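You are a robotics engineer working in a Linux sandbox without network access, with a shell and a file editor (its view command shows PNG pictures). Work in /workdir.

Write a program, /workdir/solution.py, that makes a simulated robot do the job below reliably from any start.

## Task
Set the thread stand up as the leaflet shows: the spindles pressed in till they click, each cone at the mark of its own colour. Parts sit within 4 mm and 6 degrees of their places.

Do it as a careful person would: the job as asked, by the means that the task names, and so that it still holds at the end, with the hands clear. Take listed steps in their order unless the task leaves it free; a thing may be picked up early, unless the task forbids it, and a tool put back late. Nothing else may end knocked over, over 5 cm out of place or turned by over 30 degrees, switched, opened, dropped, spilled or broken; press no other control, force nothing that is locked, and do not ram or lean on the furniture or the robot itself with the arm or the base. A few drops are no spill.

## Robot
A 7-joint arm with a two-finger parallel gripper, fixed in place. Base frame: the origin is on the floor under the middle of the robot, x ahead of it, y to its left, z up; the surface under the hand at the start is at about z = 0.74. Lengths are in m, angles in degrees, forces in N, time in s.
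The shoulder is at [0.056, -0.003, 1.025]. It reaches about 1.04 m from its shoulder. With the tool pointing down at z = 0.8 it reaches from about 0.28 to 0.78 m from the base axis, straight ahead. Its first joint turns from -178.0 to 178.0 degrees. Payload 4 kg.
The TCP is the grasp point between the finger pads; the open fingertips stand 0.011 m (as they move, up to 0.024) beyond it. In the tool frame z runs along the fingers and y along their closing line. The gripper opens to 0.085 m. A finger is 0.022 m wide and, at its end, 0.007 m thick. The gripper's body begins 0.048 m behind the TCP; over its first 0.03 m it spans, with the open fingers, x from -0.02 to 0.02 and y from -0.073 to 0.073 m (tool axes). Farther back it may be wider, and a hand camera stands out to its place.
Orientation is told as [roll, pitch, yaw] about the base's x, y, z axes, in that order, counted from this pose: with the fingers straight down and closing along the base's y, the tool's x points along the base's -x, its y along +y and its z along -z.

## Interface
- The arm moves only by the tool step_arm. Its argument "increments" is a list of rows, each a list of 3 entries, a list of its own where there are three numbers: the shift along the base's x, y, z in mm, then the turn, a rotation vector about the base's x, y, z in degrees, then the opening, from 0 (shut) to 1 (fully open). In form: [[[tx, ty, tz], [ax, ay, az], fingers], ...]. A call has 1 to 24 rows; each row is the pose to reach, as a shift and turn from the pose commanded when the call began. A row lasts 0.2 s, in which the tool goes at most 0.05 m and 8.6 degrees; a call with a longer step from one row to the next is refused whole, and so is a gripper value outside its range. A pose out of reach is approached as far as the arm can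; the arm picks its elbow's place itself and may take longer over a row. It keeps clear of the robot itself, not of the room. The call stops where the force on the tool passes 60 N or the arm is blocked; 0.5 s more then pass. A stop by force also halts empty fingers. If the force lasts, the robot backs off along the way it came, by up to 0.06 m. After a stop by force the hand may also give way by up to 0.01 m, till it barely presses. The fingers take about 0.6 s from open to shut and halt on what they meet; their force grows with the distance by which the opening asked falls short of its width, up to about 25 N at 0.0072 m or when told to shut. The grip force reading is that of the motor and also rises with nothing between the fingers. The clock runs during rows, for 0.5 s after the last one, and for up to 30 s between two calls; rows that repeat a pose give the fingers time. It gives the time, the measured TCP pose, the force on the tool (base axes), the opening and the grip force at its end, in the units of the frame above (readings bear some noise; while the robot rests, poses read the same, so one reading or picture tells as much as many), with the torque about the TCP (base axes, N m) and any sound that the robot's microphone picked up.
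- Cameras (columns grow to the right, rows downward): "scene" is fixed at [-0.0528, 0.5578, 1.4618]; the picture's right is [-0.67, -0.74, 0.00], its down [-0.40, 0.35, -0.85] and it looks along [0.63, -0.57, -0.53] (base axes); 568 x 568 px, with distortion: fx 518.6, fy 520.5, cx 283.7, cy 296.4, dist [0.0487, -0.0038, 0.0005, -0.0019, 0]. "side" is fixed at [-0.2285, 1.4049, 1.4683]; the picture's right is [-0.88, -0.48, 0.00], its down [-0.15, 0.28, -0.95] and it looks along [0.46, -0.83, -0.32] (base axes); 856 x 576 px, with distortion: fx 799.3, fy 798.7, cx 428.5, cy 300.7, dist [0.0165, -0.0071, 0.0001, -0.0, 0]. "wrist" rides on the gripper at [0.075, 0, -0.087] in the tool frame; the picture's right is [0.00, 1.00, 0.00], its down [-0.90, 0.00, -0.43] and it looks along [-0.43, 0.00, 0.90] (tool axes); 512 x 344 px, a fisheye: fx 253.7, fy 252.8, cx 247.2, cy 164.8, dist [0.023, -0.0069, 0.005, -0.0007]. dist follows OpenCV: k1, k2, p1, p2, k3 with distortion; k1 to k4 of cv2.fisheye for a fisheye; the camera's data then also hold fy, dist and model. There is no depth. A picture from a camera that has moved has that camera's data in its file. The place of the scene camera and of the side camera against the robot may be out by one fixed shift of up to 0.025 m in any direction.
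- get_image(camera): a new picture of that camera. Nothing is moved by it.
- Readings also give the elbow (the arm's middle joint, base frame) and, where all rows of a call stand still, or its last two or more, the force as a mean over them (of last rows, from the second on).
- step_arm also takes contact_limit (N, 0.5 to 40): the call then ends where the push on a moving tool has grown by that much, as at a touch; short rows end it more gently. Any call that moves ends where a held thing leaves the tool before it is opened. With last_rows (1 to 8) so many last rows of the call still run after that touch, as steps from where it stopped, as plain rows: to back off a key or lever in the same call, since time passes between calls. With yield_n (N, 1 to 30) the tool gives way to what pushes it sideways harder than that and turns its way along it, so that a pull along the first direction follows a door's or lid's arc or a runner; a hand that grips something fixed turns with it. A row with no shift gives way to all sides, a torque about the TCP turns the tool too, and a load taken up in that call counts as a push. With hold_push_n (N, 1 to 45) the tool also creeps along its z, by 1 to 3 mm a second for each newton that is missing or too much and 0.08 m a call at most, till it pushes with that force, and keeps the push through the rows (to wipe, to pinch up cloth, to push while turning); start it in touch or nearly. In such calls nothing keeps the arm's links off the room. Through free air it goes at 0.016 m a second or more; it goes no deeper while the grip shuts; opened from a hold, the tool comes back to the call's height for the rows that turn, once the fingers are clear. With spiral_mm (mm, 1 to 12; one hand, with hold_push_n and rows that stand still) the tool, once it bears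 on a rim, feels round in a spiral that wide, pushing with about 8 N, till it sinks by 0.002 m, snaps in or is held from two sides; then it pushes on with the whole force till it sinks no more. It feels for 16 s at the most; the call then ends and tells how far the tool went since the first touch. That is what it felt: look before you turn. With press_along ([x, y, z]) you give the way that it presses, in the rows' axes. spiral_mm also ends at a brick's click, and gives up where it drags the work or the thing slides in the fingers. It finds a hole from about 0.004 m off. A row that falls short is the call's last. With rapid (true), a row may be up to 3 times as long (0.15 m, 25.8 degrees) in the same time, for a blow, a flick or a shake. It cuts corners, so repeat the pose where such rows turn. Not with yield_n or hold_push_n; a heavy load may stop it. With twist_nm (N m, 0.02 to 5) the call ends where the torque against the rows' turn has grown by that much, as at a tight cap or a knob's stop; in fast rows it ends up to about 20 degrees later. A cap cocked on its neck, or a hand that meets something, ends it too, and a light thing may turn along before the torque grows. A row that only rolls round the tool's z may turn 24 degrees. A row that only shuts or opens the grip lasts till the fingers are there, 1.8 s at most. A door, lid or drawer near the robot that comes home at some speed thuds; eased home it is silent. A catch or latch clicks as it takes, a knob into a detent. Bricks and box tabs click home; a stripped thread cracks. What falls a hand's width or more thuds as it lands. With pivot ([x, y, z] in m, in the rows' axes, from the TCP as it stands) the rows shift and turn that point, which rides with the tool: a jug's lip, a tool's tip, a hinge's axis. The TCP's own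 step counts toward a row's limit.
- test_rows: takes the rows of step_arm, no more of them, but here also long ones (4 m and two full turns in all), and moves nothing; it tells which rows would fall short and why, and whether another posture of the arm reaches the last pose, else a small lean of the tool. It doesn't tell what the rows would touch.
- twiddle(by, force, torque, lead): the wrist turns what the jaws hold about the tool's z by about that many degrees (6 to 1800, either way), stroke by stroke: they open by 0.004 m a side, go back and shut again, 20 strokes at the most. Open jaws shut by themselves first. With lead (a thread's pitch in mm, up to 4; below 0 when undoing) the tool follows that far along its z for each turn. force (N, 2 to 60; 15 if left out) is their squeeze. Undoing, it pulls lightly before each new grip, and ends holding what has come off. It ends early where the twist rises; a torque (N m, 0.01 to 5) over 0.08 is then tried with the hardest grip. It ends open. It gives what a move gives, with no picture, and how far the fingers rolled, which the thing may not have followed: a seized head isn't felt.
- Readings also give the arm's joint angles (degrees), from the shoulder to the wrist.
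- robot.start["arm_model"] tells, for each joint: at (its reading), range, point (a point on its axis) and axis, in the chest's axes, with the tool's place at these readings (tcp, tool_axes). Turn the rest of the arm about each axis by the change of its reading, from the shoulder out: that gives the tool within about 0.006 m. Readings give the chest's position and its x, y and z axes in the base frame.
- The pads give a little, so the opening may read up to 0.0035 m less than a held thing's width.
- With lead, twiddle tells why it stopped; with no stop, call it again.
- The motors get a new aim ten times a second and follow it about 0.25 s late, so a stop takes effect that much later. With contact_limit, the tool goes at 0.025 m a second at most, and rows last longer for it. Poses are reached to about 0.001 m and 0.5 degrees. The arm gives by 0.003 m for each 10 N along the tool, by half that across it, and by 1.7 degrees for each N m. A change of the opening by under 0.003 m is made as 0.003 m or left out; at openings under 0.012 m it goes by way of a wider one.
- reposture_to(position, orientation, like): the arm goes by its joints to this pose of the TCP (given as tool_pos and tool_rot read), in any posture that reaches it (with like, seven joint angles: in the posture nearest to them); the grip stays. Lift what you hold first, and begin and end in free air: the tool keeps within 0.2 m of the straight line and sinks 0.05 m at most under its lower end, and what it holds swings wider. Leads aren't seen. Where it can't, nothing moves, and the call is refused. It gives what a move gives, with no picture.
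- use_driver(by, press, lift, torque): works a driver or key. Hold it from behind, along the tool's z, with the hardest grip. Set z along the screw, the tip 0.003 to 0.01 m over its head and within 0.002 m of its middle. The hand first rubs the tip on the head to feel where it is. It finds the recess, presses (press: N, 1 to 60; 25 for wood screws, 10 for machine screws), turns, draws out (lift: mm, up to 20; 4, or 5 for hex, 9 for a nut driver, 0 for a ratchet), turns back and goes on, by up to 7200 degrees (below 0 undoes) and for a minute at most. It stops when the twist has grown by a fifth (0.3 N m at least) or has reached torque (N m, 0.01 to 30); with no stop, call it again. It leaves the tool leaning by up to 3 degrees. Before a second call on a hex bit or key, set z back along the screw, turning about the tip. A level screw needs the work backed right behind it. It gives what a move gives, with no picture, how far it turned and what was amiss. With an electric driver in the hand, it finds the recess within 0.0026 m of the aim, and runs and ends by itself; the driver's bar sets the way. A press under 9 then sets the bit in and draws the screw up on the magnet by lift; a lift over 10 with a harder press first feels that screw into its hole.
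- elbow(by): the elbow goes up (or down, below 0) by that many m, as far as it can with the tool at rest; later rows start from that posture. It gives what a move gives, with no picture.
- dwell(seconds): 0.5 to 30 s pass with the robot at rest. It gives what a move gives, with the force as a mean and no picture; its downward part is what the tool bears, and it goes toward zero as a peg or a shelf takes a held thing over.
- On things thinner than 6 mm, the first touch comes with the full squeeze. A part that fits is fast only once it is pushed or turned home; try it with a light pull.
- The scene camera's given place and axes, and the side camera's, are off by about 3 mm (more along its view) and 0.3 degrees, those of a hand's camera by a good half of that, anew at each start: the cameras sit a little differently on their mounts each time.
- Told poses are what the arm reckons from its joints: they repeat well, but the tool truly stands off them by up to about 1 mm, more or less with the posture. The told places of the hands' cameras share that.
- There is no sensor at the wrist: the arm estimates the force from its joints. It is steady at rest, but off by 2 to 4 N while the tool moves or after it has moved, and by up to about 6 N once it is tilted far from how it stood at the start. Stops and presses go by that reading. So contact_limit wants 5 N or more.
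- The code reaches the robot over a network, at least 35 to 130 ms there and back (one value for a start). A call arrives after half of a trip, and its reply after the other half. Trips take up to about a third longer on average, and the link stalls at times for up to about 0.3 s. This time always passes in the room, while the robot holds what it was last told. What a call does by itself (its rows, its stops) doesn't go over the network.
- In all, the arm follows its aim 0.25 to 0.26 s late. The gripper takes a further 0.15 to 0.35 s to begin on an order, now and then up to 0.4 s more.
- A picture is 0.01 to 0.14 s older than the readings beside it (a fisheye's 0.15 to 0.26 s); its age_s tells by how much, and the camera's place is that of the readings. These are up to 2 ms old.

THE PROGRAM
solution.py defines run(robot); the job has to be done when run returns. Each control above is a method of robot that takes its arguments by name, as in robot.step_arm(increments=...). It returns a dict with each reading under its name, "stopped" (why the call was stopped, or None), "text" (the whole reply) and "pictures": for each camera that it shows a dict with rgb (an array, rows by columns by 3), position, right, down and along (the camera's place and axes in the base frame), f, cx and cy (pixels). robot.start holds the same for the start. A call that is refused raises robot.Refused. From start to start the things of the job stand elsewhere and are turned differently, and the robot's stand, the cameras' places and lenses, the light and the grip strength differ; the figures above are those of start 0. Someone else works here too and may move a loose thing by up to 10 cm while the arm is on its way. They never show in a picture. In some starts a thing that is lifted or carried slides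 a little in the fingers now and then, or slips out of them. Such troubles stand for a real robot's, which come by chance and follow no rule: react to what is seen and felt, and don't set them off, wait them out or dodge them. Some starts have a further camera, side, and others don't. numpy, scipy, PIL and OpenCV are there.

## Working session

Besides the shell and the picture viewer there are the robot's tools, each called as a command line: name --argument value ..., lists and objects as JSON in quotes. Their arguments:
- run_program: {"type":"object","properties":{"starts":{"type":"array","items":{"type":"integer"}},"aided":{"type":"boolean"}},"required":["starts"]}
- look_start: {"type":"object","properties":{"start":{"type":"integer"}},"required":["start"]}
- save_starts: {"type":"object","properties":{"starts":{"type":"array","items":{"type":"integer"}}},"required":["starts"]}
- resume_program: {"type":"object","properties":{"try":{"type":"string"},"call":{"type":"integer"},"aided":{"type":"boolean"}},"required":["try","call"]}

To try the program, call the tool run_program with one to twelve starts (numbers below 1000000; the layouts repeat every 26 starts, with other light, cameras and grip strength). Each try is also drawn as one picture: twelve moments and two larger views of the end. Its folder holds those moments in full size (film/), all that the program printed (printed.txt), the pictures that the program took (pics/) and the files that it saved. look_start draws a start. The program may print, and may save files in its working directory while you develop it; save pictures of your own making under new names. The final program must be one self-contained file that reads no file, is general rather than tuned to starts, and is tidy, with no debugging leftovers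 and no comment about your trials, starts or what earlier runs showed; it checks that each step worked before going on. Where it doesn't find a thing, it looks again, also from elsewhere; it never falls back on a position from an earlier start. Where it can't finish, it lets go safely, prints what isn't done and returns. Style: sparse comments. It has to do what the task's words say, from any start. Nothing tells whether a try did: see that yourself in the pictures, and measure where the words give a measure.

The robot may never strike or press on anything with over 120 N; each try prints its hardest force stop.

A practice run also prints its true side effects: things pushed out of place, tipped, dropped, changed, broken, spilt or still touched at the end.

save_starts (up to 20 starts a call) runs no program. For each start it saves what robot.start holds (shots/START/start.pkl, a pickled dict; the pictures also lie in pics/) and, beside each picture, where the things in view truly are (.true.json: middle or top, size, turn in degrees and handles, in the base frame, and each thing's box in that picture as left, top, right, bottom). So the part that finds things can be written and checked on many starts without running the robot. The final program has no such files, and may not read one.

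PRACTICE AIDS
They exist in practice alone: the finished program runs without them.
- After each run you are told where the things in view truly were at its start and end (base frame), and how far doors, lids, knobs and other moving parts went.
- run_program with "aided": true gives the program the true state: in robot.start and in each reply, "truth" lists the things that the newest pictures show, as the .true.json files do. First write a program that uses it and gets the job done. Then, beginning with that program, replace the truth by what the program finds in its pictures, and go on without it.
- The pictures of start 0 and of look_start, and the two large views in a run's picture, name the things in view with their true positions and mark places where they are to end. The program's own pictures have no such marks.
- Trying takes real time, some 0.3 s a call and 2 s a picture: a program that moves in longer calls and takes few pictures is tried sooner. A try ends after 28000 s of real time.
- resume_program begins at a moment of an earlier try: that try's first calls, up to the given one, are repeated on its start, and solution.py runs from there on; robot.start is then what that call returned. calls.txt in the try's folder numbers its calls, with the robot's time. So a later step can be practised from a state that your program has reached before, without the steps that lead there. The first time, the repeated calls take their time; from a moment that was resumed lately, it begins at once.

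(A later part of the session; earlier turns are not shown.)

```bash
cd /workdir && cat src/30_shapes.py src/40_fitting.py src/50_finding.py
```

```text
class Solid:
    """A box with rounded corners, a cylinder or a frustum that stands along z."""

    def __init__(self, paint, z, radius=0.0, half=(0.0, 0.0), at=(0.0, 0.0), hollow=False, rims=(True, True)):
        self.paint, self.z, self.hollow, self.rims = paint, z, hollow, rims
        self.radius = np.broadcast_to(radius, 2).astype(float)
        self.half, self.at = np.array(half, float), np.array(at, float)

    def distance(self, points):
        low, high = self.z
        z = points[..., 2]
        q = np.abs(points[..., :2] - self.at) - self.half
        side = np.linalg.norm(np.maximum(q, 0), axis=-1) + np.minimum(q.max(-1), 0) - np.interp(z, self.z, self.radius)
        end = np.maximum(low - z, z - high) - (0.001 if self.hollow else 0)
        return np.hypot(np.maximum(side, 0), np.maximum(end, 0)) + np.minimum(np.maximum(side, end), 0)

    def ring(self, end):
        r = self.radius[end]
        arc = np.linspace(0, 90, 1 if r == 0 else 7) if self.half.any() else np.arange(0, 90, 7.5)
        corners = [self.half * sign + r * rot_z(90 * k + a)[:2, 0]
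                   for k, sign in enumerate(((1, 1), (-1, 1), (-1, -1), (1, -1))) for a in arc]
        return np.column_stack([corners + self.at, np.full(len(corners), self.z[end])])

    def edges(self):
        """Rows of point, stretch of edge, the normals of the two faces that meet there, and whether it is sharp."""
        rings = self.ring(0), self.ring(1)
        walls = unit(np.cross(np.roll(rings[0], -1, 0) - rings[0], rings[1] - rings[0])) * (-1 if self.hollow else 1)
        lines = [(a, b, wall, cap, True) for ring, cap, shown in zip(rings, (-UP, UP), self.rims) if shown
                 for a, b, wall in zip(ring, np.roll(ring, -1, 0), walls)]
        if self.z[1] - self.z[0] > 0.004 and not self.hollow:
            lines += [(a, b, one, other, one @ other < 0.5) for a, b, one, other in zip(*rings, walls, np.roll(walls, 1, 0))]
        rows = []
        for a, b, one, other, sharp in lines:
            n = int(np.clip(norm(b - a) / 0.003 + 0.37, 1, 40))
            rows += [np.r_[a + (b - a) * (i + 0.5) / n, (b - a) / n, one, other, sharp] for i in range(n)]
        return np.array(rows)


def patch(paint, z, radius=0.0, half=(0.0, 0.0), at=(0.0, 0.0)):
    """A mark or a blind hole on an upper face."""
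    return Solid(paint, (z - 1e-4, z), radius, half, at, rims=(False, True))


class Shape:
    def __init__(self, *solids, squash=1.0):
        self.scale = np.array([1, squash, 1])
        self.solids = [solid for solid in solids if solid.z[1] - solid.z[0] > 0.001]
        edges = [solid.edges() for solid in solids]
        self.paints = np.repeat([solid.paint for solid in solids], [len(e) for e in edges])
        self.edges = np.vstack(edges)
        self.edges[:, :6] *= np.tile(self.scale, 2)
        self.height = max(solid.z[1] for solid in solids)
        self.middle = np.array([0, 0, self.height / 2])
        self.size = np.linalg.norm(self.edges[:, :3] - self.middle, axis=1).max()
        _, spread = np.unique(np.round(self.edges[:, :3] / 0.008), axis=0, return_index=True)
        self.skin = self.edges[spread, :3]

    def distance(self, points):
        points = points / self.scale
        d = np.min([s.distance(points) for s in self.solids if not s.hollow], axis=0)
        return np.max([d] + [-s.distance(points) for s in self.solids if s.hollow], axis=0)

    def hides(self, points, eye):
        """Whether this shape stands between the points and the eye, all in its own frame."""
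        ways = unit(eye - points)
        nearest = ((self.middle - points) * ways).sum(1)
        near = np.linalg.norm(points + ways * nearest[:, None] - self.middle, axis=1) < self.size
        steps = np.maximum(nearest[near] - self.size, 0)[:, None] + np.geomspace(0.001, min(2 * self.size, 0.2), 24)
        near[near] = (self.distance(points[near, None] + ways[near, None] * steps[..., None]) < -0.0003).any(1)
        return near


COLOURS = ("yellow", "pink", "teal")
SLOTS = (-0.1, 0.0, 0.1)
PLATE, MARK_X, SOCKET_X, SOCKET_TOP, EYE_X = 0.02, -0.039, 0.06, 0.047, -0.058
UPPER, LOWER = dict(rims=(False, True)), dict(rims=(True, False))

BASE = Shape(Solid("white", (0, PLATE), 0.02, (0.0449, 0.1298), (0.014, 0), **UPPER),
             Solid("any", (PLATE, SOCKET_TOP), half=(0.0137, 0.0137), at=(SOCKET_X, 0), **UPPER),
             patch("dark", SOCKET_TOP, half=(0.0064, 0.0064), at=(SOCKET_X, 0)),
             *[patch("dark", PLATE, 0.00455, at=(0, y)) for y in SLOTS],
             *[patch("vivid", PLATE, half=(0.008, 0.022), at=(MARK_X, y)) for y in SLOTS])
SPINDLE = Shape(Solid("brass", (0, 0.004), (0.003, 0.0044), **LOWER), Solid("brass", (0.004, 0.014), 0.0044, **UPPER),
                Solid("metal", (0.014, 0.0926), 0.0044, **UPPER), Solid("any", (0.0926, 0.094), (0.0044, 0.0033), **UPPER))
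PAD, PINCHED_PAD = (Shape(Solid("red", (0, 0.006), 0.025), Solid("red", (0, 0.006), 0.0052, hollow=True), squash=squash)
                    for squash in (1.0, 0.95))
HOLDER = Shape(Solid("black", (0, 0.045), (0.0157, 0.0119)), patch("dark", 0.045, 0.0049))
MAST = Shape(Solid("metal", (0, 0.25), half=(0.00585, 0.00585)))
# the sides of a lying mast mirror the table, so only its upper face shows well
MAST_FACE = Shape(Solid("metal", (0, 0.25), half=(0.0002, 0.00585), at=(-0.0056, 0)))
LEAFLET = Shape(Solid("white", (0, 0.305), half=(0.001, 0.21)))
RACKS = {"spindle": Shape(Solid("any", (0, 0.02), half=(0.017, 0.03))), "mast": Shape(Solid("any", (0, 0.035), half=(0.018, 0.018)))}


def cone_shape(colour):
    return Shape(Solid("any", (0, 0.009), 0.0205, **LOWER), Solid(colour, (0.009, 0.0142), (0.021, 0.0271), **LOWER),
                 Solid(colour, (0.0142, 0.0942), (0.0271, 0.0185)), Solid(colour, (0.0942, 0.096), (0.0185, 0.013), **UPPER),
                 Solid("any", (0.096, 0.108), (0.013, 0.0119), **UPPER), patch("dark", 0.108, 0.0088))


def guide_shape(colours):
    return Shape(Solid("black", (0, 0.0235), half=(0.0117, 0.0117)),
                 Solid("black", (0, 0.0072), half=(0.014, 0.005), at=(-0.0255, 0)),
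                 Solid("black", (0, 0.0072), half=(0.0044, 0.105), at=(-0.0437, 0)),
                 *[Solid(colour, (0, 0.0062), radius, at=(EYE_X, y), hollow=hollow)
                   for colour, y in zip(colours, SLOTS) for radius, hollow in ((0.0108, False), (0.0048, True))])


def outline(shape, pose, view, screens=()):
    """Visible edge points of a shape: places, pixels, outward picture normals, lengths in pixels and paints."""
    eye = pose.inverse() @ view.eye.p
    points, run, one, other, sharp = np.split(shape.edges, [3, 6, 9, 12], axis=1)
    facing = ((eye - points) * one).sum(1) > 0, ((eye - points) * other).sum(1) > 0
    rim = facing[0] != facing[1]
    i = np.flatnonzero(rim | (facing[0] & (sharp[:, 0] > 0)))
    i = i[view.sees(pose @ points[i])] if len(i) else i
    i = i[~shape.hides(points[i], eye)]
    for screen, place in screens:
        i = i[~screen.hides((place.inverse() @ pose) @ points[i], place.inverse() @ view.eye.p)]
    places = pose @ points[i]
    uv = view.project(places)
    along = view.project(pose @ (points[i] + run[i] / 10)) - uv
    across = unit(along)[:, ::-1] * (1, -1)
    outward = view.project(pose @ (points[i] + 1e-4 * (one[i] + other[i]))) - uv
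    across *= np.where((across * outward).sum(1) < 0, -1, 1)[:, None]
    flat = np.isin(shape.paints[i], ("dark", "vivid"))
    return places, uv, across, 10 * np.linalg.norm(along, axis=1), np.where(rim[i] | flat, shape.paints[i], "crease")


def find_edges(view, uv, across, paints, reach, keep=4):
    """The strongest colour steps along each normal that suit the paint: offsets in pixels and strengths."""
    steps = np.arange(-reach - 3, reach + 3.1, 0.5)
    lines = uv[:, None] + steps[:, None] * across[:, None]
    along = across[:, None, ::-1] * (1, -1)
    before, middle, after = (sample(view.rgb, lines + a * along) for a in (-1.2, 0, 1.2))
    colour = (before + middle + after) / 3
    grey = colour.mean(-1) + 0.2 * view.level
    for paint in set(paints) & set(COLOURS):
        i = paints == paint
        own = unit(np.tensordot(sample(view.paint(paint), lines[i]), colour[i], 2))
        colour[i] = 1.5 * colour[i] - 1.1 * (colour[i] @ own)[..., None] * own
    step = np.linalg.norm(colour[:, 7:-3] - colour[:, 3:-7], axis=-1)
    peak = (step[:, 1:-1] >= step[:, :-2]) & (step[:, 1:-1] > step[:, 2:])
    at = steps[6:-6] + 0.25 * (step[:, 2:] - step[:, :-2]) / np.maximum(2 * step[:, 1:-1] - step[:, 2:] - step[:, :-2], 1e-6)
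    contrast = (step[:, 1:-1] / grey[:, 6:-6]) ** 2
    skew = (np.linalg.norm(after - before, axis=-1)[:, 6:-6] / grey[:, 6:-6]) ** 2
    strength = peak * contrast / (contrast + 3 * skew + 0.08 ** 2) * (sample(view.free, lines)[:, 6:-6] > 0.99)
    deep, inner, outer = np.s_[:, :-12], np.s_[:, 2:-10], np.s_[:, 10:-2]
    for paint in set(paints) - {"any", "crease"}:
        i = paints == paint
        if paint in ("dark", "black"):
            strength[i] *= ramp(grey[i][outer] / grey[i][inner], 1.0, 1.15)
        if paint != "dark":
            sure = sample(view.paint(paint), lines[i])
            lead = np.maximum(sure[deep], sure[inner]) - {"black": 0.3, "metal": 0}.get(paint, 0.9) * sure[outer]
            strength[i] *= 0.05 + 0.95 * np.clip(1.5 * lead, 0, 1)
    order = np.argsort(-strength * np.exp(-0.5 * (steps[6:-6] / reach) ** 2), axis=1)[:, :keep]
    return np.take_along_axis(at, order, 1), np.take_along_axis(strength, order, 1)


def best_shift(slope, at, strength, weight, prior, blur):
    """The change of the unknowns, in standard deviations, that lays most of the outline on edges."""
    def match(u, width):
        miss = at - (u @ slope.T)[..., None]
        return miss, strength * np.exp(-0.5 * (miss / width) ** 2)

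    def merit(u, width):
        return np.log1p(match(u, width)[1].max(-1) / 0.1) @ weight - 0.5 * ((u + prior) ** 2).sum(1)

    u = np.zeros((1, len(prior)))
    if blur > 2:
        tries = np.vstack([u, np.random.default_rng(0).normal(size=(300, len(prior)))])
        u = np.vstack([u, tries[np.argsort(-merit(tries, blur))[:12]]])
    for width in np.geomspace(blur, 1, 9):
        miss, like = match(u, width)
        share = like / (like.sum(-1, keepdims=True) + 0.1) * weight[:, None] / width ** 2
        stiffness = (share.sum(-1)[:, None] * slope.T) @ slope + np.eye(len(prior))
        u = u + np.linalg.solve(stiffness, ((share * miss).sum(-1) @ slope - u - prior)[..., None])[..., 0]
    u = u[np.argmax(merit(u, 1))]
    return u, match(u, 1.3)[1].max(-1)


class Fit:
    """The pose of a shape that best suits the edges in some views, and the share of its outline that they bear out."""

    def __init__(self, shape, guess, views, shift, tilt, axes=np.eye(3), pivot=None, screens=(), lens=None, rounds=3):
        self.pose, self.support, self.lengths, self.by_view = guess, 0.0, np.zeros(len(views)), np.zeros(len(views))
        pivot = guess @ shape.middle if pivot is None else pivot
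        spread = np.r_[np.broadcast_to(shift, 3), np.radians(np.broadcast_to(tilt, 3))]
        if lens:
            spread, mount = np.r_[spread, [0.003] * 3, [0.005] * 3], lens.mount.copy()
        u = np.zeros(len(spread))
        for number in range(rounds):
            rows = [self.measure(shape, view, screens, spread, axes, pivot + axes @ (u * spread)[:3], number) for view in views]
            if not any(rows):
                return
            slope, at, strength, length, across = (np.concatenate(column) for column in zip(*filter(None, rows)))
            blur = np.clip(np.median(np.linalg.norm(slope, axis=1)) / 3, 2.01, 5) if number == 0 else 2
            change, agree = best_shift(slope, at, strength, length / 10, u, blur)
            u += change
            R = turn(axes @ (u * spread)[3:6])
            self.pose = Pose(pivot + axes @ (u * spread)[:3] + R @ (guess.p - pivot), R @ guess.R)
            if lens:
                lens.mount = mount + (u * spread)[6:]
                for view in views:
                    view.place()
        owner = np.repeat(range(len(views)), [len(row[0]) if row else 0 for row in rows])
        self.lengths = np.bincount(owner, length, len(views))
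        for i, total in enumerate(self.lengths + 10):
            mine = length * (owner == i)
            share = agree @ mine / total
            self.by_view[i] = max(0, share - norm((agree - share) * mine @ across) / total)
        self.support = float(self.by_view @ self.lengths / self.lengths.sum())

    @property
    def proof(self):
        """Support that a single picture cannot give by chance."""
        return (self.support + sorted([0, 0, *self.by_view])[-2]) / 2

    def measure(self, shape, view, screens, spread, axes, pivot, number):
        places, uv, across, length, paints = outline(shape, self.pose, view, screens)
        if len(places) < 3:
            return None
        pull = np.stack([((view.project(places + 1e-4 * e) - uv) * across).sum(1) for e in np.eye(3)], 1) / 1e-4
        slope = np.hstack([pull @ axes, np.cross(places - pivot, pull) @ axes,
                           -pull @ view.eye.R, -np.cross(places - view.eye.p, pull) @ view.eye.R])[:, :len(spread)] * spread
        reach = np.clip(2.5 * np.linalg.norm(slope, axis=1).max(), 4, 40 if number == 0 else 8 if number == 1 else 4)
        at, strength = find_edges(view, uv, across, paints, round(reach))
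        noise = np.hypot(0.5, 0.00025 * np.linalg.norm(pull, axis=1))[:, None]
        return slope / noise, at / noise, strength, np.minimum(length, 8) * np.where(paints == "crease", 0.3, 1), across


class Part:
    """A part of the kit, with its pose where that is known and the place where it was last."""

    def __init__(self, kind, shape, colour=None):
        self.kind, self.shape, self.colour = kind, shape, colour
        self.pose = self.hint = None
        self.tries, self.shunned = 0, []

    @property
    def name(self):
        return f"{self.colour} {self.kind}" if self.colour else self.kind

    @property
    def middle(self):
        return self.pose @ self.shape.middle

    @property
    def round(self):
        return self.kind not in ("mast", "guide")


def resting(shape, middle, tilt, toward, level=TABLE + 0.003):
    """A shape with its top tipped toward a heading, lying on the level under the given place."""
    R = rot_z(toward) @ rot_y(tilt)
    p = middle - R @ shape.middle
    return Pose([p[0], p[1], level - (shape.skin @ R.T)[:, 2].min()], R)


def refit(part, guess, views, shift, tilt, screens=()):
    """Fits a part near a guess; what is nearly upright is taken to stand, and a fallen mast to lie on a face."""
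    own = 0.01 if part.round else 4
    if part.kind == "mast" and guess.tilt > 45:
        guess = Pose(guess.p, rot_z(heading(guess.axis)) @ rot_y(guess.tilt))
        return Fit(MAST_FACE, guess, views, shift, (tilt, tilt, 0.5), guess.R, screens=screens, rounds=4)
    fit = Fit(part.shape, guess, views, shift, (tilt, tilt, own), guess.R, screens=screens)
    if fit.support and fit.pose.tilt < 4 and part.kind != "pad":
        R = align(fit.pose.axis, UP) @ fit.pose.R
        upright = Pose(fit.pose @ part.shape.middle - R @ part.shape.middle, R)
        again = Fit(part.shape, upright, views, 0.0015, (0.5, 0.5, own), upright.R, screens=screens, rounds=2)
        return again if again.support > fit.support - 0.03 else fit
    return fit


def distinct(places, apart):
    kept = []
    for p in places:
        if all(norm((p - q)[:2]) > apart for q in kept):
            kept.append(p)
    return kept


def rows_of_three(views, z, least, most):
    """Guesses at a thing with three coloured spots in a row: the middle spot's place and the row's heading."""
    guesses = []
    for view in views:
        spots = [(colour, p) for colour in COLOURS for p in view.blobs(colour, z, least, most)]
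        for (one, a), (other, b) in itertools.permutations(spots, 2):
            if one != other and abs(norm(a - b) - 0.1) < 0.012:
                third = any(norm(2 * b - a - p) < 0.02 for _, p in spots)
                guesses.append((not third, Pose(b, rot_z(heading(b - a) - 90))))
                guesses.append((True, Pose(a, rot_z(heading(b - a) - 90))))
    kept = []
    for _, pose in sorted(guesses, key=lambda guess: guess[0]):
        if all(norm(pose.p - other.p) > 0.015 or abs(wrap(pose.yaw - other.yaw)) > 15 for other in kept):
            kept.append(pose)
    return kept[:16]


def find_base(views, screens=()):
    best = None
    for row in rows_of_three(views, TABLE + PLATE, 2.5e-4, 1.2e-3):
        guess = Pose(row @ [-MARK_X, 0, -PLATE], row.R)
        fit = Fit(BASE, guess, views, (0.005, 0.005, 0.002), (0.2, 0.2, 2), screens=screens)
        if fit.support > 0.4 and (best is None or fit.support > best.support):
            best = fit
    return best and best.pose.levelled().at_height(TABLE)


def find_leaflet(base, views):
    """The leaflet leans behind the stand; the hand has to keep clear of it."""
    fits = [Fit(LEAFLET, base @ Pose([x, y, 0.005], rot_y(30)), views, (0.015, 0.015, 0.002), (0.3, 2, 3))
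            for x in (0.15, 0.18) for y in np.linspace(-0.08, 0.08, 5)]
    return max(fits, key=lambda fit: fit.support).pose


def mark_colours(base, views):
    spots = [base @ [[MARK_X, y + step, PLATE] for step in (-0.012, 0, 0.012)] for y in SLOTS]
    seen = [{colour: sum(sample(v.paint(colour), v.project(points)[None]).sum() for v in views) for colour in COLOURS}
            for points in spots]
    return max(itertools.permutations(COLOURS), key=lambda order: sum(s[c] for s, c in zip(seen, order)))


def ridges(views, points, axis, radius):
    """How much it looks as if a metal rod ran through each point along the axis."""
    total = seen = 0
    for view in views:
        side = radius * unit(np.cross(axis, points - view.eye.p))
        left, right = view.project(points - side), view.project(points + side)
        x, y = np.moveaxis(unit(right - left), -1, 0)
        edge = np.minimum(*[(sample(view.grain(), uv) * np.dstack([x * x - y * y, 2 * x * y])).sum(-1) for uv in (left, right)])
        metal = sample(view.paint("metal"), (left + right) / 2)
        total, seen = total + metal * np.maximum(edge, -0.1), seen + sample(view.free, left) * sample(view.free, right)
    return (total / (seen + 1)).astype(np.float32)


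def peaks(score, count):
    top = np.argwhere((score == cv2.dilate(score, np.ones((9, 9), np.uint8))) & (score > 0.03))
    return [tuple(i) for i in top[np.argsort(-score[tuple(top.T)])[:count]]]


GRID = 0.0025


def table_grid(z):
    x, y = np.meshgrid(np.arange(0.3, 0.86, GRID), np.arange(-0.72, 0.56, GRID), indexing="ij")
    return np.dstack([x, y, np.full(x.shape, z)])


def standing_rods(shape, radius, views, count):
    heights = np.linspace(TABLE + 0.045, TABLE + shape.height - 0.005, 7)
    score = np.mean([ridges(views, table_grid(z), UP, radius) for z in heights], axis=0)
    grid = table_grid(TABLE + 0.006)
    return [Pose(grid[i]) for i in peaks(score, count)]


def lying_rods(shape, radius, views, count):
    grid, scores = table_grid(TABLE + 0.008), []
    reach = int(0.45 * shape.height / GRID)
    headings = np.arange(0, 180, 3)
    for toward in headings:
        way = rot_z(toward) @ EX
        if toward % 15 == 0:
            ridge = ridges(views, grid, rot_z(toward + 6) @ EX, radius)
        line = np.zeros((2 * reach + 1,) * 2, np.float32)
        cv2.line(line, *[tuple(int(round(reach * (1 + k * c))) for c in way[1::-1]) for k in (-1, 1)], 1)
        scores.append(cv2.filter2D(ridge, -1, line / line.sum()))
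    best = np.argmax(scores, axis=0)
    return [(grid[i], headings[best[i]]) for i in peaks(np.max(scores, axis=0), count)]


def guesses(part, views, thorough):
    """Poses worth trying for a part, with the doubt in their place and tilt: first as it usually stands, then fallen."""
    shape, around = part.shape, range(0, 360, 30)

    def spots(paint, z, least, most, apart):
        return distinct([p for view in views for p in view.blobs(paint, z, least, most)], apart)

    if part.kind == "guide":
        return [(Pose(row @ [-EYE_X, 0, -0.006], row.R), 0.008, 10 if thorough else 2)
                for z in ((0.03, 0.06, 0.12) if thorough else (0.01,)) for row in rows_of_three(views, TABLE + z, 8e-5, 7e-4)]
    if part.kind == "mast" and not thorough:
        return [(pose @ Pose([0, 0, 0], rot_z(yaw)), 0.003, 1) for pose in standing_rods(shape, 0.0065, views, 12) for yaw in (-30, 0, 30)]
    if part.kind == "mast":
        return [(resting(shape, middle, tilt, toward), (0.006, 0.004, 0.02), 4)
                for middle, toward in lying_rods(shape, 0.0065, views, 10) for tilt in (90, 82, 98)]
    if part.kind == "spindle" and not thorough:
        return [(pose, 0.003, 1) for pose in standing_rods(shape, 0.0044, views, 70)]
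    if part.kind == "spindle":
        return [(resting(shape, tip + rot_z(a) @ [0.04, 0, 0], 90, a), 0.005, 6)
                for tip in spots("brass", TABLE + 0.008, 3e-5, 2.5e-4, 0.012) for a in range(0, 360, 20)]
    if part.kind == "pad":
        seeds = spots("red", TABLE + 0.015, 3e-4, 4e-3, 0.015)
        if not thorough:
            return [(Pose(p), 0.006, 4) for p in seeds]
        return [(resting(shape, p, tilt, a), 0.008, 15) for p in seeds for tilt in (25, 60) for a in around[::2]]
    if part.kind == "holder":
        seeds = spots("black", TABLE + 0.022, 3e-4, 3e-3, 0.015)
        stances = [(95, a, 10) for a in around] if thorough else [(0, 0, 8), (180, 0, 8)]
        return [(resting(shape, p, tilt, a), 0.006, doubt) for p in seeds for tilt, a, doubt in stances]
    seeds = spots(part.colour, TABLE + (0.035 if thorough else 0.06), 9e-4, 9e-3, 0.025)
    stances = [(96, a, 10) for a in around] + [(45, a, 15) for a in around[::2]] if thorough else [(0, 0, 4)]
    return [(resting(shape, p, tilt, a), 0.011, doubt) for p in seeds for tilt, a, doubt in stances]
```

```bash
cd /workdir && cat src/10_geometry.py src/20_view.py; cat dev/debug.py dev/build.sh dev/brief.sh; ls runs
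```

```text
"""Sets up the thread stand: spindles, felt pads, cone holders, cones, mast and thread guide."""
import collections
import contextlib
import functools
import itertools

import cv2
import numpy as np
from scipy.spatial.transform import Rotation

TABLE = 0.74
EX, EY, UP = np.eye(3)
TOOL_DOWN = np.diag([-1.0, 1.0, -1.0])


def unit(v):
    v = np.asarray(v, float)
    return v / (np.linalg.norm(v, axis=-1, keepdims=True) + 1e-12)


def norm(v):
    return float(np.linalg.norm(v))


def turn(rotvec):
    return Rotation.from_rotvec(rotvec).as_matrix()


def rotvec(R):
    return Rotation.from_matrix(R).as_rotvec()


def rot_z(degrees):
    c, s = np.cos(np.radians(degrees)), np.sin(np.radians(degrees))
    return np.array([[c, -s, 0], [s, c, 0], [0, 0, 1]])


def rot_y(degrees):
    c, s = np.cos(np.radians(degrees)), np.sin(np.radians(degrees))
    return np.array([[c, 0, s], [0, 1, 0], [-s, 0, c]])


def heading(v):
    return float(np.degrees(np.arctan2(v[1], v[0])))


def angle(a, b):
    return float(np.degrees(np.arccos(np.clip(unit(a) @ unit(b), -1, 1))))


def wrap(degrees, period=360):
    return (degrees + period / 2) % period - period / 2


def align(a, b):
    """The shortest rotation that takes direction a to direction b."""
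    return turn(unit(np.cross(a, b)) * np.radians(angle(a, b)))


def tool_rotation(yaw, lean):
    """Fingers lean from straight down toward yaw; for lean > 0 the camera is below them."""
    return rot_z(yaw) @ rot_y(-lean) @ TOOL_DOWN


class Pose:
    def __init__(self, p, R=np.eye(3)):
        self.p, self.R = np.array(p, float), np.array(R, float)

    def __matmul__(self, other):
        if isinstance(other, Pose):
            return Pose(self.p + self.R @ other.p, self.R @ other.R)
        return np.asarray(other, float) @ self.R.T + self.p

    def inverse(self):
        return Pose(-self.R.T @ self.p, self.R.T)

    def shifted(self, by):
        return Pose(self.p + by, self.R)

    def at_height(self, z):
        return Pose([self.p[0], self.p[1], z], self.R)

    def levelled(self):
        return Pose(self.p, rot_z(self.yaw))

    @property
    def axis(self):
        return self.R[:, 2]

    @property
    def yaw(self):
        return heading(self.R[:, 0])

    @property
    def tilt(self):
        return angle(self.axis, UP)


def fingertip(gap):
    """How far the fingertips stand beyond the TCP at this opening."""
    return float(np.interp(gap, [0.02, 0.04, 0.06, 0.085], [0.024, 0.0222, 0.0187, 0.011]))


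def finger_boxes(gap):
    """Convex pieces of both fingers as corner points in the tool frame."""
    y, z = gap / 2, fingertip(gap)
    pieces = [(0.011, [(y, z), (y + 0.007, z), (y + 0.008, z - 0.038), (y, z - 0.038)]),
              (0.008, [(y + 0.007, z - 0.017), (y + 0.014, z - 0.021), (y + 0.017, z - 0.04), (y + 0.007, z - 0.04)]),
              (0.0135, [(y + 0.002, z - 0.038), (y + 0.016, z - 0.038), (y + 0.033, z - 0.051), (y + 0.03, z - 0.061),
                        (y + 0.002, z - 0.05)]),
              (0.0195, [(y + 0.001, z - 0.042), (y + 0.013, z - 0.04), (0.021, -0.079), (0.006, -0.079)]),
              (0.0135, [(y + 0.021, z - 0.05), (y + 0.033, z - 0.052), (0.071, -0.085), (0.04, -0.09)])]
    return [np.array([(sx * x, side * a, b) for a, b in section for sx in (-1, 1)])
            for x, section in pieces for side in (-1, 1)]


def ramp(x, low, high):
    return np.clip((x - low) / (high - low), 0, 1)


def sample(image, uv):
    uv = uv.astype(np.float32)
    return cv2.remap(image, uv[..., 0], uv[..., 1], cv2.INTER_LINEAR, borderMode=cv2.BORDER_CONSTANT)


class Lens:
    """What is learnt about the hand camera: its true seat on the hand and its colour cast."""

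    def __init__(self):
        self.mount = np.zeros(6)
        self.balance = np.ones(3, np.float32)

    def whiten(self, views):
        """Takes the palest pixels, those of the base and the leaflet, to be white."""
        pixels = np.vstack([view.shot["rgb"].reshape(-1, 3) for view in views])
        pixels = pixels[pixels.max(1) < 250]
        white = pixels[pixels[:, 2] >= np.percentile(pixels[:, 2], 96)].mean(0)
        self.balance = (white.mean() / white).astype(np.float32)
        for view in views:
            view.refresh()


class View:
    """A picture of the hand camera with its geometry and its colour maps."""

    def __init__(self, shot, lens, tool, gap):
        self.shot, self.lens, self.tool, self.gap = shot, lens, tool, gap
        u, _, vt = np.linalg.svd(np.array([shot["right"], shot["down"], shot["along"]], float).T)
        self.told = Pose(shot["position"], u @ vt)
        self.focal = np.array([shot["f"], shot.get("fy", shot["f"])])
        self.centre = np.array([shot["cx"], shot["cy"]])
        self.k = np.array(shot["dist"], float)
        self.refresh()

    def place(self):
        self.eye = self.told @ Pose(self.lens.mount[:3], turn(self.lens.mount[3:]))

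    def refresh(self):
        self.place()
        self.rgb = cv2.GaussianBlur(self.shot["rgb"].astype(np.float32) * self.lens.balance / 255, (0, 0), 0.6)
        self.free = self.unmasked()
        self.level = float(np.percentile(self.rgb.max(2)[self.free > 0], 60))
        self.hsv = cv2.cvtColor(self.rgb, cv2.COLOR_RGB2HSV)
        self.maps = {}

    def stretch(self, t):
        k, t2 = self.k, t * t
        return 1 + t2 * (k[0] + t2 * (k[1] + t2 * (k[2] + t2 * k[3])))

    def project(self, points):
        q = (points - self.eye.p) @ self.eye.R
        r = np.hypot(q[..., 0], q[..., 1]) + 1e-12
        t = np.minimum(np.arctan2(r, q[..., 2]), 1.5)
        return q[..., :2] * (t * self.stretch(t) / r)[..., None] * self.focal + self.centre

    def ray(self, uv):
        m = (np.asarray(uv, float) - self.centre) / self.focal
        t = d = np.linalg.norm(m, axis=-1) + 1e-12
        for _ in range(6):
            t = d / self.stretch(t)
        return np.concatenate([m * (np.sin(t) / d)[..., None], np.cos(t)[..., None]], -1) @ self.eye.R.T

    def hit(self, uv, z):
        ray = self.ray(uv)
        return self.eye.p + ray * ((z - self.eye.p[2]) / np.minimum(ray[..., 2], -1e-3))[..., None]

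    def pixel_size(self, point):
        return norm(point - self.eye.p) / self.focal[0]

    def sees(self, points):
        return sample(self.free, self.project(np.atleast_2d(points))[None])[0] > 0.99

    def unmasked(self):
        """1 where the picture shows the room rather than the hand or the lens's rim."""
        h, w = self.shot["rgb"].shape[:2]
        mask = np.zeros((h, w), np.uint8)
        cv2.circle(mask, tuple(int(c) for c in self.centre), int(1.08 * self.focal[0]), 1, -1)
        palm = np.array(list(itertools.product((-0.02, 0.02), (-0.045, 0.045), (-0.064, -0.075))))
        share = np.linspace(0, 1, 7)[:, None, None, None]
        for corners in finger_boxes(self.gap) + [palm]:
            lines = (share * corners[:, None] + (1 - share) * corners[None]).reshape(-1, 3)
            hull = cv2.convexHull(np.round(self.project(self.tool @ lines)).astype(np.int32))
            cv2.fillConvexPoly(mask, hull, 0)
        return cv2.erode(mask, np.ones((3, 3), np.uint8)).astype(np.float32)

    def paint(self, name):
        """How surely each pixel has this colour, from 0 to 1."""
        if name not in self.maps:
            hue, sat, val = self.hsv[..., 0], self.hsv[..., 1], self.hsv[..., 2] / self.level
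            if name == "black":
                sure = ramp(val, 0.55, 0.38) * ramp(sat * val, 0.17, 0.12)
            elif name == "vivid":
                sure = ramp(sat, 0.25, 0.4)
            elif name == "metal":
                sure = ramp(sat * val, 0.31, 0.22) * ramp(val, 0.25, 0.4)
            elif name == "white":
                sure = ramp(val, 0.55, 0.7) * ramp(sat, 0.28, 0.18)
            else:
                middle, spread, pale = HUES[name]
                sure = ramp(np.abs(wrap(hue - middle)), spread + 2.5, spread - 2.5) * ramp(sat, pale - 0.08, pale + 0.08)
                sure *= ramp(val, 0.1, 0.16)
            self.maps[name] = (sure * self.free).astype(np.float32)
        return self.maps[name]

    def grain(self):
        """Strength and direction of the picture's edges, as the two parts of the doubled angle."""
        if "grain" not in self.maps:
            gx, gy = (cv2.Sobel(self.rgb, -1, *d) / 4 for d in ((1, 0), (0, 1)))
            terms = [cv2.GaussianBlur(t.sum(2), (0, 0), 0.8) for t in (gx * gx - gy * gy, 2 * gx * gy, gx * gx + gy * gy)]
            faint = 0.08 * (self.rgb.mean(2) + 0.2 * self.level)
            self.maps["grain"] = np.dstack(terms[:2]) * (self.free / (terms[2] + faint ** 2))[..., None]
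        return self.maps["grain"]

    def blobs(self, name, z, least, most):
        """Places at height z of the patches of one colour whose area lies between least and most."""
        mask = cv2.morphologyEx((self.paint(name) > 0.5).astype(np.uint8), cv2.MORPH_OPEN, np.ones((2, 2), np.uint8))
        _, _, stats, middles = cv2.connectedComponentsWithStats(mask)
        places = self.hit(middles[1:] - 0.5, z)
        areas = stats[1:, cv2.CC_STAT_AREA] * (np.linalg.norm(places - self.eye.p, axis=1) / self.focal[0]) ** 2
        return [p for p, a in zip(places, areas) if least < a < most and on_table(p)]


HUES = {"teal": (185, 25, 0.25), "pink": (332, 17, 0.27), "red": (359, 13, 0.25), "yellow": (52, 13.5, 0.45),
        "brass": (45, 11, 0.55)}


def on_table(p):
    return (0.25 < p[..., 0]) & (np.hypot(p[..., 0], p[..., 1]) < 1.0)


# ---- debug wrapper ----
import pickle, sys, time, traceback
_NAMES={'spool spindle':'spindle','felt pad':'pad','cone holder':'holder','guide mast':'mast','thread guide':'guide','pink thread cone':'pink cone','teal thread cone':'teal cone','yellow thread cone':'yellow cone'}
class _D: cap=1300; truth=[]; n=0; calls=0; job=None; clock=0; log=None; short=[]
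def _f(v,k=1000,d=1): return ','.join(f'{x*k:.{d}f}' for x in np.atleast_1d(v))
def _log(*a): print(*a,file=_D.log)
def _mid(part,pose): return pose@(np.array([-0.0285,0,0.012]) if part.kind=='guide' else part.shape.middle)
def _err(part,pose):
    if pose is None: return 'None'
    T=[t for t in _D.truth if _NAMES.get(t['name'])==part.name]; m=_mid(part,pose)
    s=f'at {_f(m)} tilt {pose.tilt:.1f}'+(f' yaw {pose.yaw:.1f}' if not part.round else '')+(f' head {heading(pose.axis):.0f}' if pose.tilt>10 else '')
    if not T: return s
    t=min(T,key=lambda t:norm(np.array(t['centre'])-m))
    return s+f" ERR {_f(m-t['centre'])} truetilt {t.get('tilt')}"+(f" trueyaw {t['yaw']+90}" if not part.round else '')
def _wrap(cls,name,after=None,before=None):
    old=getattr(cls,name)
    def new(self,*a,**k):
        if before: before(self,*a,**k)
        r=old(self,*a,**k)
        if after: after(self,r,*a,**k)
        return r
    setattr(cls,name,new)
class _Robot:
    def __init__(s,r): s.r=r; s.start=r.start; s.Refused=r.Refused
    def __getattr__(s,n):
        f=getattr(s.r,n)
        def call(**k):
            _D.calls+=1
            if _D.clock>_D.cap: raise KeyboardInterrupt
            try: L=f(**k)
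            except s.r.Refused as e: _log('      REFUSED',n,str(e)[:200]); raise
            if n=='get_image':
                T=L.get('truth') or []; _D.truth=[t for t in (T['things'] if isinstance(T,dict) else T) if 'centre' in t]
            else:
                _D.clock=L['clock']; o={a:b for a,b in k.items() if a not in('increments','position','orientation','like')}
                ex={a:b for a,b in L.items() if a in('heard','the tool went since the first touch') or 'out of reach' in a}
                _log(f"      #{_D.calls} t{L['clock']:.0f} {n[:4]} {_f(L['tool_pos'])} r {_f(L['tool_rot'],1,0)} F {_f(L['ft_force'],1,0)} gap {L['finger_gap']*1e3:.1f}",o or '',ex or '',(L['stopped'] or '')[:70],('dq '+_f(np.abs(np.array(L['joint angles'])-k['like']).max(),1,0)) if 'like' in k else '')
            return L
        return call
def _pp(p): return None if p is None else (p.p,p.R)
def _saw(arm,v):
    _D.n+=1; J=_D.job; B=J.bench; H=J.hand
    d=dict(v.shot); d.update(tool_pos=v.tool.p,tool_R=v.tool.R,gap=v.gap,truth=_D.truth,mount=arm.lens.mount.copy(),balance=arm.lens.balance,J=arm.joints,base=_pp(B.base),leaflet=_pp(B.leaflet),
        parts=[(p.kind,p.colour,_pp(p.pose)) for p in B.parts],mounted={tuple(s):B.parts.index(p) for s,p in B.mounted.items()},held=H.part and (B.parts.index(H.part),_pp(H.held),_pp(H.grasp.held),H.grasp.height))
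    pickle.dump(d,open(f'v{_D.n:03d}.pkl','wb')); _log(f'    pic v{_D.n:03d} #{_D.calls}')
_wrap(Arm,'look',_saw)
_wrap(Bench,'track',lambda s,f,part,*a:_log('  track',part.name,f'proof {f.proof:.2f} by',_f(f.by_view,1,2),'len',_f(f.lengths,1,0),_err(part,f.pose),'' if part.pose else 'LOST'))
_wrap(Bench,'track_base',lambda s,r,*a:_log('  base',r,_f(s.base.p),f'{s.base.yaw:.2f}',f'sup {_D.fit.support:.2f} len',_f(_D.fit.lengths,1,0)))
_wrap(Job,'thread',lambda s,r,t,b:_log(' thread',r,f'short {(s.arm.tool.p[2]-b)*1e3:.1f}'),lambda s,t,b:_log(' sink from base',_f(s.bench.base.p)))
_wrap(Fit,'__init__',lambda s,*a,**k:setattr(_D,'fit',s))
_wrap(Bench,'detect',lambda s,r,views,lost,fallen=True:fallen and [_log('  detect',p.name,_err(p,p.pose)) for p in lost])
_wrap(Hand,'see_load',lambda s,r,v:_log('  load',r,f'sup {_D.fit.support:.2f}','foot moved',_f(s.held.p-s.grasp.held.p),_err(s.part,v.tool@s.held),'foot',_f((v.tool@s.held).p)))
_wrap(Hand,'go',lambda s,r,goal,*a:r or _log('  go failed',_f(goal.p),f'room {s.room(goal)*1e3:.0f}'))
_wrap(Job,'calibrate',lambda s,r,v:_log('calib',len(v),_f(s.arm.lens.mount),'base',_f(s.bench.base.p),f'{s.bench.base.yaw:.2f} sup {_D.fit.support:.2f}',s.bench.leaflet and _f(s.bench.leaflet.p)))
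_wrap(Job,'plan_grasp',lambda s,g,part,*a:_log(' plan',part.name,'lean',g.lean,'h',g.height,_err(part,part.pose)))
_wrap(Job,'mount',lambda s,r,part,seat:_log(' done',seat,seat in s.bench.mounted,'clicked',s.arm.clicked),lambda s,part,seat:_log('== mount',part.name,tuple(seat),'try',part.tries,'t',_D.clock,'call',_D.calls))
_wrap(Job,'sink',lambda s,r,seat,h:_log(' sink',r,f'short {(s.arm.tool.p[2]-h)*1e3:.1f}'),lambda s,seat,h:_log(' sink from entry',_f(s.bench.entry(seat).p)))
for _n in ('park','search','inspect','let_go'): _wrap(Job,_n,None,lambda s,*a,_n=_n:(_log('==',_n,*[p.name for p in a],'call',_D.calls),_D.short.append(_n) if _n in('park','search') else 0))
_wrap(Hand,'press',None,lambda s,*a:(_log(' press'),_D.short.append('press')))
_wrap(Arm,'feel_down',None,lambda s,*a:_D.short.append('spiral'))
_wrap(Job,'__init__',lambda s,*a:setattr(_D,'job',s))
Setback.__init__=lambda s,m:(Exception.__init__(s,m),_log('!! SETBACK',m,'call',_D.calls))[0]
_run=run
def run(robot):
    _D.log=open('log.txt','w',buffering=1); t0=time.process_time()
    try: _run(_Robot(robot))
    except (Exception,KeyboardInterrupt): traceback.print_exc(file=_D.log); print(traceback.format_exc()[-600:])
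    print('t',_D.clock,'pics',_D.n,'cpu',round(time.process_time()-t0),dict(collections.Counter(_D.short)))

def _resumed(job,r):
    B=job.bench
    if job.arm.robot.start['clock']>5:
        for seat in SEATS:
            for p in B.suited(seat):
                if B.seated(p,seat): B.mounted[seat]=p; break
        B.racks=[r for r in B.racks if BASE.distance(B.base.inverse()@r[1].p)>0.01]
        _log('resumed with',[tuple(s) for s in B.mounted])
_wrap(Job,'get_bearings',_resumed)
#!/bin/sh
cd /workdir
if [ "$1" = final ]; then cat src/*.py > solution.py; else cat src/*.py dev/debug.py ${1:+dev/x_$1.py} > solution.py; fi
python3 -c "import ast;ast.parse(open('solution.py').read())" && wc -l solution.py
#!/bin/sh
# brief.sh run from to : log without plain moves
sed -n "${2:-1},${3:-99999}p" /workdir/runs/$1/log.txt | grep -v -E "^ +pic|^  base True" | grep -v -E "^ +#[0-9]+ .*gap [0-9.]+ *(dq [0-9])? *$" | sed -E 's/stopped in row [0-9]+: the force on the tool changed.*/TOUCH/; s/\{.contact_limit.: ([0-9]+)\}/cl\1/; s/^ +/ /; s/truetilt/tt/; s/foot moved/fm/; s/ len [0-9,]+//' | cut -c1-150
003_start0
004_start0
004_start1
005_start1
006_start1
007_start0
007_start1
007_start14
007_start2
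007_start3
007_start4
007_start5
007_start9
008_start1
008_start9
009_start0
009_start1
009_start14
009_start15
009_start20
009_start6
009_start8
009_start9
010_start8
011_start8
012_start1
013_start1
014_start10
014_start12
014_start17
014_start18
014_start32
014_start34
014_start40
014_start7
```

```bash
cd /workdir && for r in 12 17 18; do echo "#### $r"; a=$(grep -n "== mount mast" runs/014_start$r/log.txt | head -1 | cut -d: -f1); b=$(grep -n "== mount guide" runs/014_start$r/log.txt | head -1 | cut -d: -f1); dev/brief.sh 014_start$r $a $b; done
```

```text
#### 12
== mount mast ('mast', None) try 1 t 601.1 call 376
 plan mast lean 25 h 0.23 at 680.4,-346.3,869.3 tilt 0.2 yaw 16.6 ERR 1.4,0.7,-1.7 tt 0 trueyaw 12.0
 track mast proof 0.48 by 0.48,0.49 at 681.3,-346.3,869.7 tilt 0.2 yaw 12.0 ERR 2.3,0.7,-1.3 tt 0 trueyaw 12.0 
 #384 t614 step 680.7,-346.7,975.8 r 0,-25,12 F -0,-1,2 gap 36.0 cl8   
 track mast proof 0.50 by 0.48,0.49,0.55 at 681.3,-346.4,870.1 tilt 0.1 yaw 12.3 ERR 2.3,0.6,-0.9 tt 0 trueyaw 12.0 
 load True sup 0.63 fm 0.1,-0.4,-0.6 at 681.2,-346.4,928.6 tilt 0.5 yaw 11.8 ERR 1.2,-0.4,-0.4 tt 0 trueyaw 12.0 foot 680.1,-346.5,803.6
 load True sup 0.70 fm 7.5,-0.5,-0.3 at 670.5,-99.3,933.9 tilt 1.6 yaw -0.2 ERR -2.5,-0.3,-4.1 tt 0 trueyaw 0.0 foot 667.0,-98.9,808.9
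 load True sup 0.71 fm 8.7,-0.1,-4.4 at 672.9,-99.6,921.1 tilt 1.0 yaw -0.1 ERR -3.1,0.4,-0.9 tt 2 trueyaw 0.0 foot 670.8,-99.9,796.1
 sink from entry 674.3,-99.4,787.1
 #394 t624 step 673.3,-99.0,1017.1 r -0,-27,-0 F 0,-0,2 gap 12.0 cl6  TOUCH
 #395 t626 step 673.8,-99.0,1017.1 r -0,-27,-0 F -0,0,1 gap 12.0 cl6  TOUCH
 #396 t643 step 673.2,-99.7,1016.5 r 0,-28,-1 F 2,1,10 gap 12.0 {'hold_push_n': 10, 'spiral_mm': 4, 'press_along': [0, 0, -1]} {'the tool went since t
 #397 t644 step 672.8,-99.6,1015.9 r 0,-28,-0 F -0,0,1 gap 12.0 cl6  TOUCH
 #398 t646 step 671.8,-100.1,989.4 r 0,-28,-0 F -0,0,2 gap 12.0 cl6   
 sink True short -1.7
 track mast proof 0.49 by 0.58,0.46 at 677.0,-99.8,882.0 tilt 0.5 yaw 0.6 ERR 3.0,0.2,-3.0 tt 0 trueyaw 0.0 
 done Seat(kind='mast', slot=None) True clicked False
== mount guide ('guide', None) try 1 t 650.8 call 403
#### 17
== mount mast ('mast', None) try 1 t 738.5 call 484
 plan mast lean 25 h 0.23 at 661.3,-371.5,870.1 tilt 0.2 yaw -0.4 ERR 2.3,-0.5,-0.9 tt 0 trueyaw 3.0
 track mast proof 0.50 by 0.45,0.63 at 660.7,-369.8,870.5 tilt 0.2 yaw 3.1 ERR 1.7,1.2,-0.5 tt 0 trueyaw 3.0 
 #492 t754 step 659.4,-369.8,977.0 r -0,-25,3 F -1,-1,2 gap 36.3 cl8   
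 track mast proof 0.60 by 0.45,0.62,0.62 at 660.4,-369.7,870.8 tilt 0.2 yaw 3.1 ERR 1.4,1.3,-0.2 tt 0 trueyaw 3.0 
 load True sup 0.67 fm 1.0,0.4,-0.2 at 660.7,-368.7,928.1 tilt 0.2 yaw 3.1 ERR 1.7,1.3,0.1 tt 0 trueyaw 3.0 foot 660.7,-369.1,803.1
 load True sup 0.72 fm 0.9,0.5,-0.4 at 674.9,-98.9,937.2 tilt 0.2 yaw 0.3 ERR 0.9,1.1,0.2 tt 0 trueyaw 0.0 foot 675.4,-98.7,812.2
 load True sup 0.66 fm 0.1,0.8,-8.0 at 673.9,-98.1,924.5 tilt 0.5 yaw 0.3 ERR -0.1,1.9,7.5 tt 0 trueyaw 0.0 foot 672.9,-97.8,799.5
 sink from entry 674.9,-98.3,786.8
 #502 t764 step 674.7,-99.1,991.4 r -0,-26,0 F -1,-0,2 gap 12.1 cl6  TOUCH
 #503 t765 step 675.1,-99.1,991.4 r -0,-26,0 F -0,-1,2 gap 12.1 cl6  TOUCH
 #504 t783 step 674.2,-100.0,990.6 r 0,-27,-0 F -0,0,8 gap 12.1 {'hold_push_n': 10, 'spiral_mm': 4, 'press_along': [0, 0, -1]} {'the tool went since t
 #505 t784 step 674.4,-99.7,990.5 r 0,-26,-0 F -1,-1,1 gap 12.1 cl6  TOUCH
 #506 t785 step 675.1,-99.6,990.7 r 0,-27,-0 F -0,-1,-0 gap 12.1 cl6  TOUCH
 sink False short 6.5
 load True sup 0.75 fm 5.6,0.8,-3.9 at 673.4,-98.1,930.5 tilt 0.9 yaw -0.1 ERR 0.4,1.9,0.5 tt 1 trueyaw 0.0 foot 671.5,-98.2,805.6
 load True sup 0.70 fm 5.1,1.2,-1.1 at 674.8,-98.9,915.2 tilt 0.4 yaw -0.1 ERR 1.8,1.1,-2.8 tt 0 trueyaw 0.0 foot 675.6,-98.8,790.2
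 sink from entry 675.0,-98.5,787.0
 #513 t792 step 674.5,-100.0,1017.3 r 0,-26,-0 F 0,-1,0 gap 12.1 cl6  TOUCH
 #514 t793 step 673.9,-98.6,1017.3 r -0,-26,0 F -1,-1,-1 gap 12.1 cl6  TOUCH
 #515 t810 step 673.2,-99.5,1016.7 r 0,-27,-0 F 0,0,7 gap 12.1 {'hold_push_n': 10, 'spiral_mm': 4, 'press_along': [0, 0, -1]} {'the tool went since th
 #516 t811 step 672.8,-99.5,1016.7 r 0,-27,0 F -2,-0,1 gap 12.1 cl6  TOUCH
 #517 t812 step 672.0,-101.0,1016.7 r -0,-26,0 F -2,-0,1 gap 12.1 cl6  TOUCH
 sink False short 23.9
 load True sup 0.74 fm 13.3,0.8,-9.2 at 669.8,-98.2,940.3 tilt 2.8 yaw 0.1 ERR 0.8,1.8,0.3 tt 3 trueyaw 1.0 foot 663.7,-98.5,815.5
 load True sup 0.73 fm 12.5,0.7,-8.7 at 673.8,-98.0,918.0 tilt 0.2 yaw 0.1 ERR -0.2,1.0,-0.0 tt 1 trueyaw 1.0 foot 674.0,-97.8,793.0
 sink from entry 674.7,-98.6,787.0
 #524 t819 step 673.7,-99.1,989.6 r 0,-29,0 F -0,-1,4 gap 12.1 cl6   
 sink True short 0.2
 track mast proof 0.53 by 0.66,0.48 at 674.6,-98.4,884.9 tilt 0.1 yaw -0.9 ERR 0.6,1.6,-0.1 tt 0 trueyaw 0.0 
 done Seat(kind='mast', slot=None) True clicked False
== mount guide ('guide', None) try 1 t 824.3 call 529
#### 18
== mount mast ('mast', None) try 1 t 679.2 call 434
 plan mast lean 25 h 0.23 at 664.9,-416.3,871.3 tilt 0.1 yaw 11.2 ERR -1.1,-1.3,0.3 tt 0 trueyaw 13.0
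 track mast proof 0.52 by 0.50,0.55 at 668.0,-415.6,868.6 tilt 0.4 yaw 13.8 ERR 2.0,-0.6,-2.4 tt 0 trueyaw 13.0 
 #442 t694 step 666.2,-416.1,975.3 r 0,-25,14 F 2,-1,0 gap 36.4 cl8   
 track mast proof 0.52 by 0.49,0.51,0.60 at 667.1,-415.7,868.5 tilt 0.1 yaw 13.7 ERR 1.1,-0.7,-2.5 tt 0 trueyaw 13.0 
 load True sup 0.65 fm 0.7,-0.3,-2.8 at 666.6,-416.1,928.2 tilt 0.4 yaw 13.8 ERR 0.6,-1.1,0.2 tt 0 trueyaw 13.0 foot 665.8,-416.6,803.2
 load True sup 0.70 fm 7.9,0.4,-6.4 at 669.4,-151.5,937.9 tilt 2.2 yaw 0.4 ERR -2.6,-0.5,-0.1 tt 0 trueyaw 0.0 foot 664.7,-151.9,813.0
 load True sup 0.73 fm 9.6,-0.1,-4.2 at 672.6,-151.3,915.9 tilt 0.2 yaw -0.0 ERR -3.4,-0.3,-3.1 tt 2 trueyaw -1.0 foot 672.2,-151.3,790.9
 sink from entry 673.8,-150.6,787.3
 #452 t704 step 673.1,-150.0,1016.4 r -0,-27,0 F -0,0,-2 gap 12.0 cl6  TOUCH
 #453 t705 step 672.8,-150.0,1016.4 r -0,-27,0 F -0,-1,-0 gap 12.0 cl6  TOUCH
 #454 t722 step 673.7,-150.6,1015.6 r 0,-28,-1 F 0,1,6 gap 12.0 {'hold_push_n': 10, 'spiral_mm': 4, 'press_along': [0, 0, -1]} {'the tool went since t
 #455 t724 step 673.8,-149.9,1015.4 r -0,-28,-0 F -1,-1,0 gap 12.0 cl6  TOUCH
 #456 t725 step 673.2,-150.3,1014.9 r 0,-28,-0 F 1,-1,-3 gap 12.0 cl6  TOUCH
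 sink False short 22.0
 load True sup 0.73 fm 8.1,-0.4,-8.6 at 672.4,-151.2,941.9 tilt 0.4 yaw 0.2 ERR 0.4,-1.2,-0.1 tt 0 trueyaw 1.0 foot 671.9,-152.0,816.9
 load True sup 0.66 fm 10.3,-0.6,-6.8 at 672.5,-151.7,916.2 tilt 0.7 yaw 0.2 ERR -0.5,-0.7,-1.8 tt 0 trueyaw 0.0 foot 671.3,-152.6,791.2
 sink from entry 673.8,-150.8,787.4
 #463 t732 step 672.5,-150.9,989.4 r 0,-28,0 F 2,-2,-1 gap 12.0 cl6   
 sink True short -1.6
 track mast proof 0.53 by 0.68,0.48 at 673.7,-151.0,885.9 tilt 0.3 yaw -1.6 ERR -0.3,-1.0,0.9 tt 0 trueyaw 0.0 
 done Seat(kind='mast', slot=None) True clicked False
== mount guide ('guide', None) try 1 t 736.1 call 468
```

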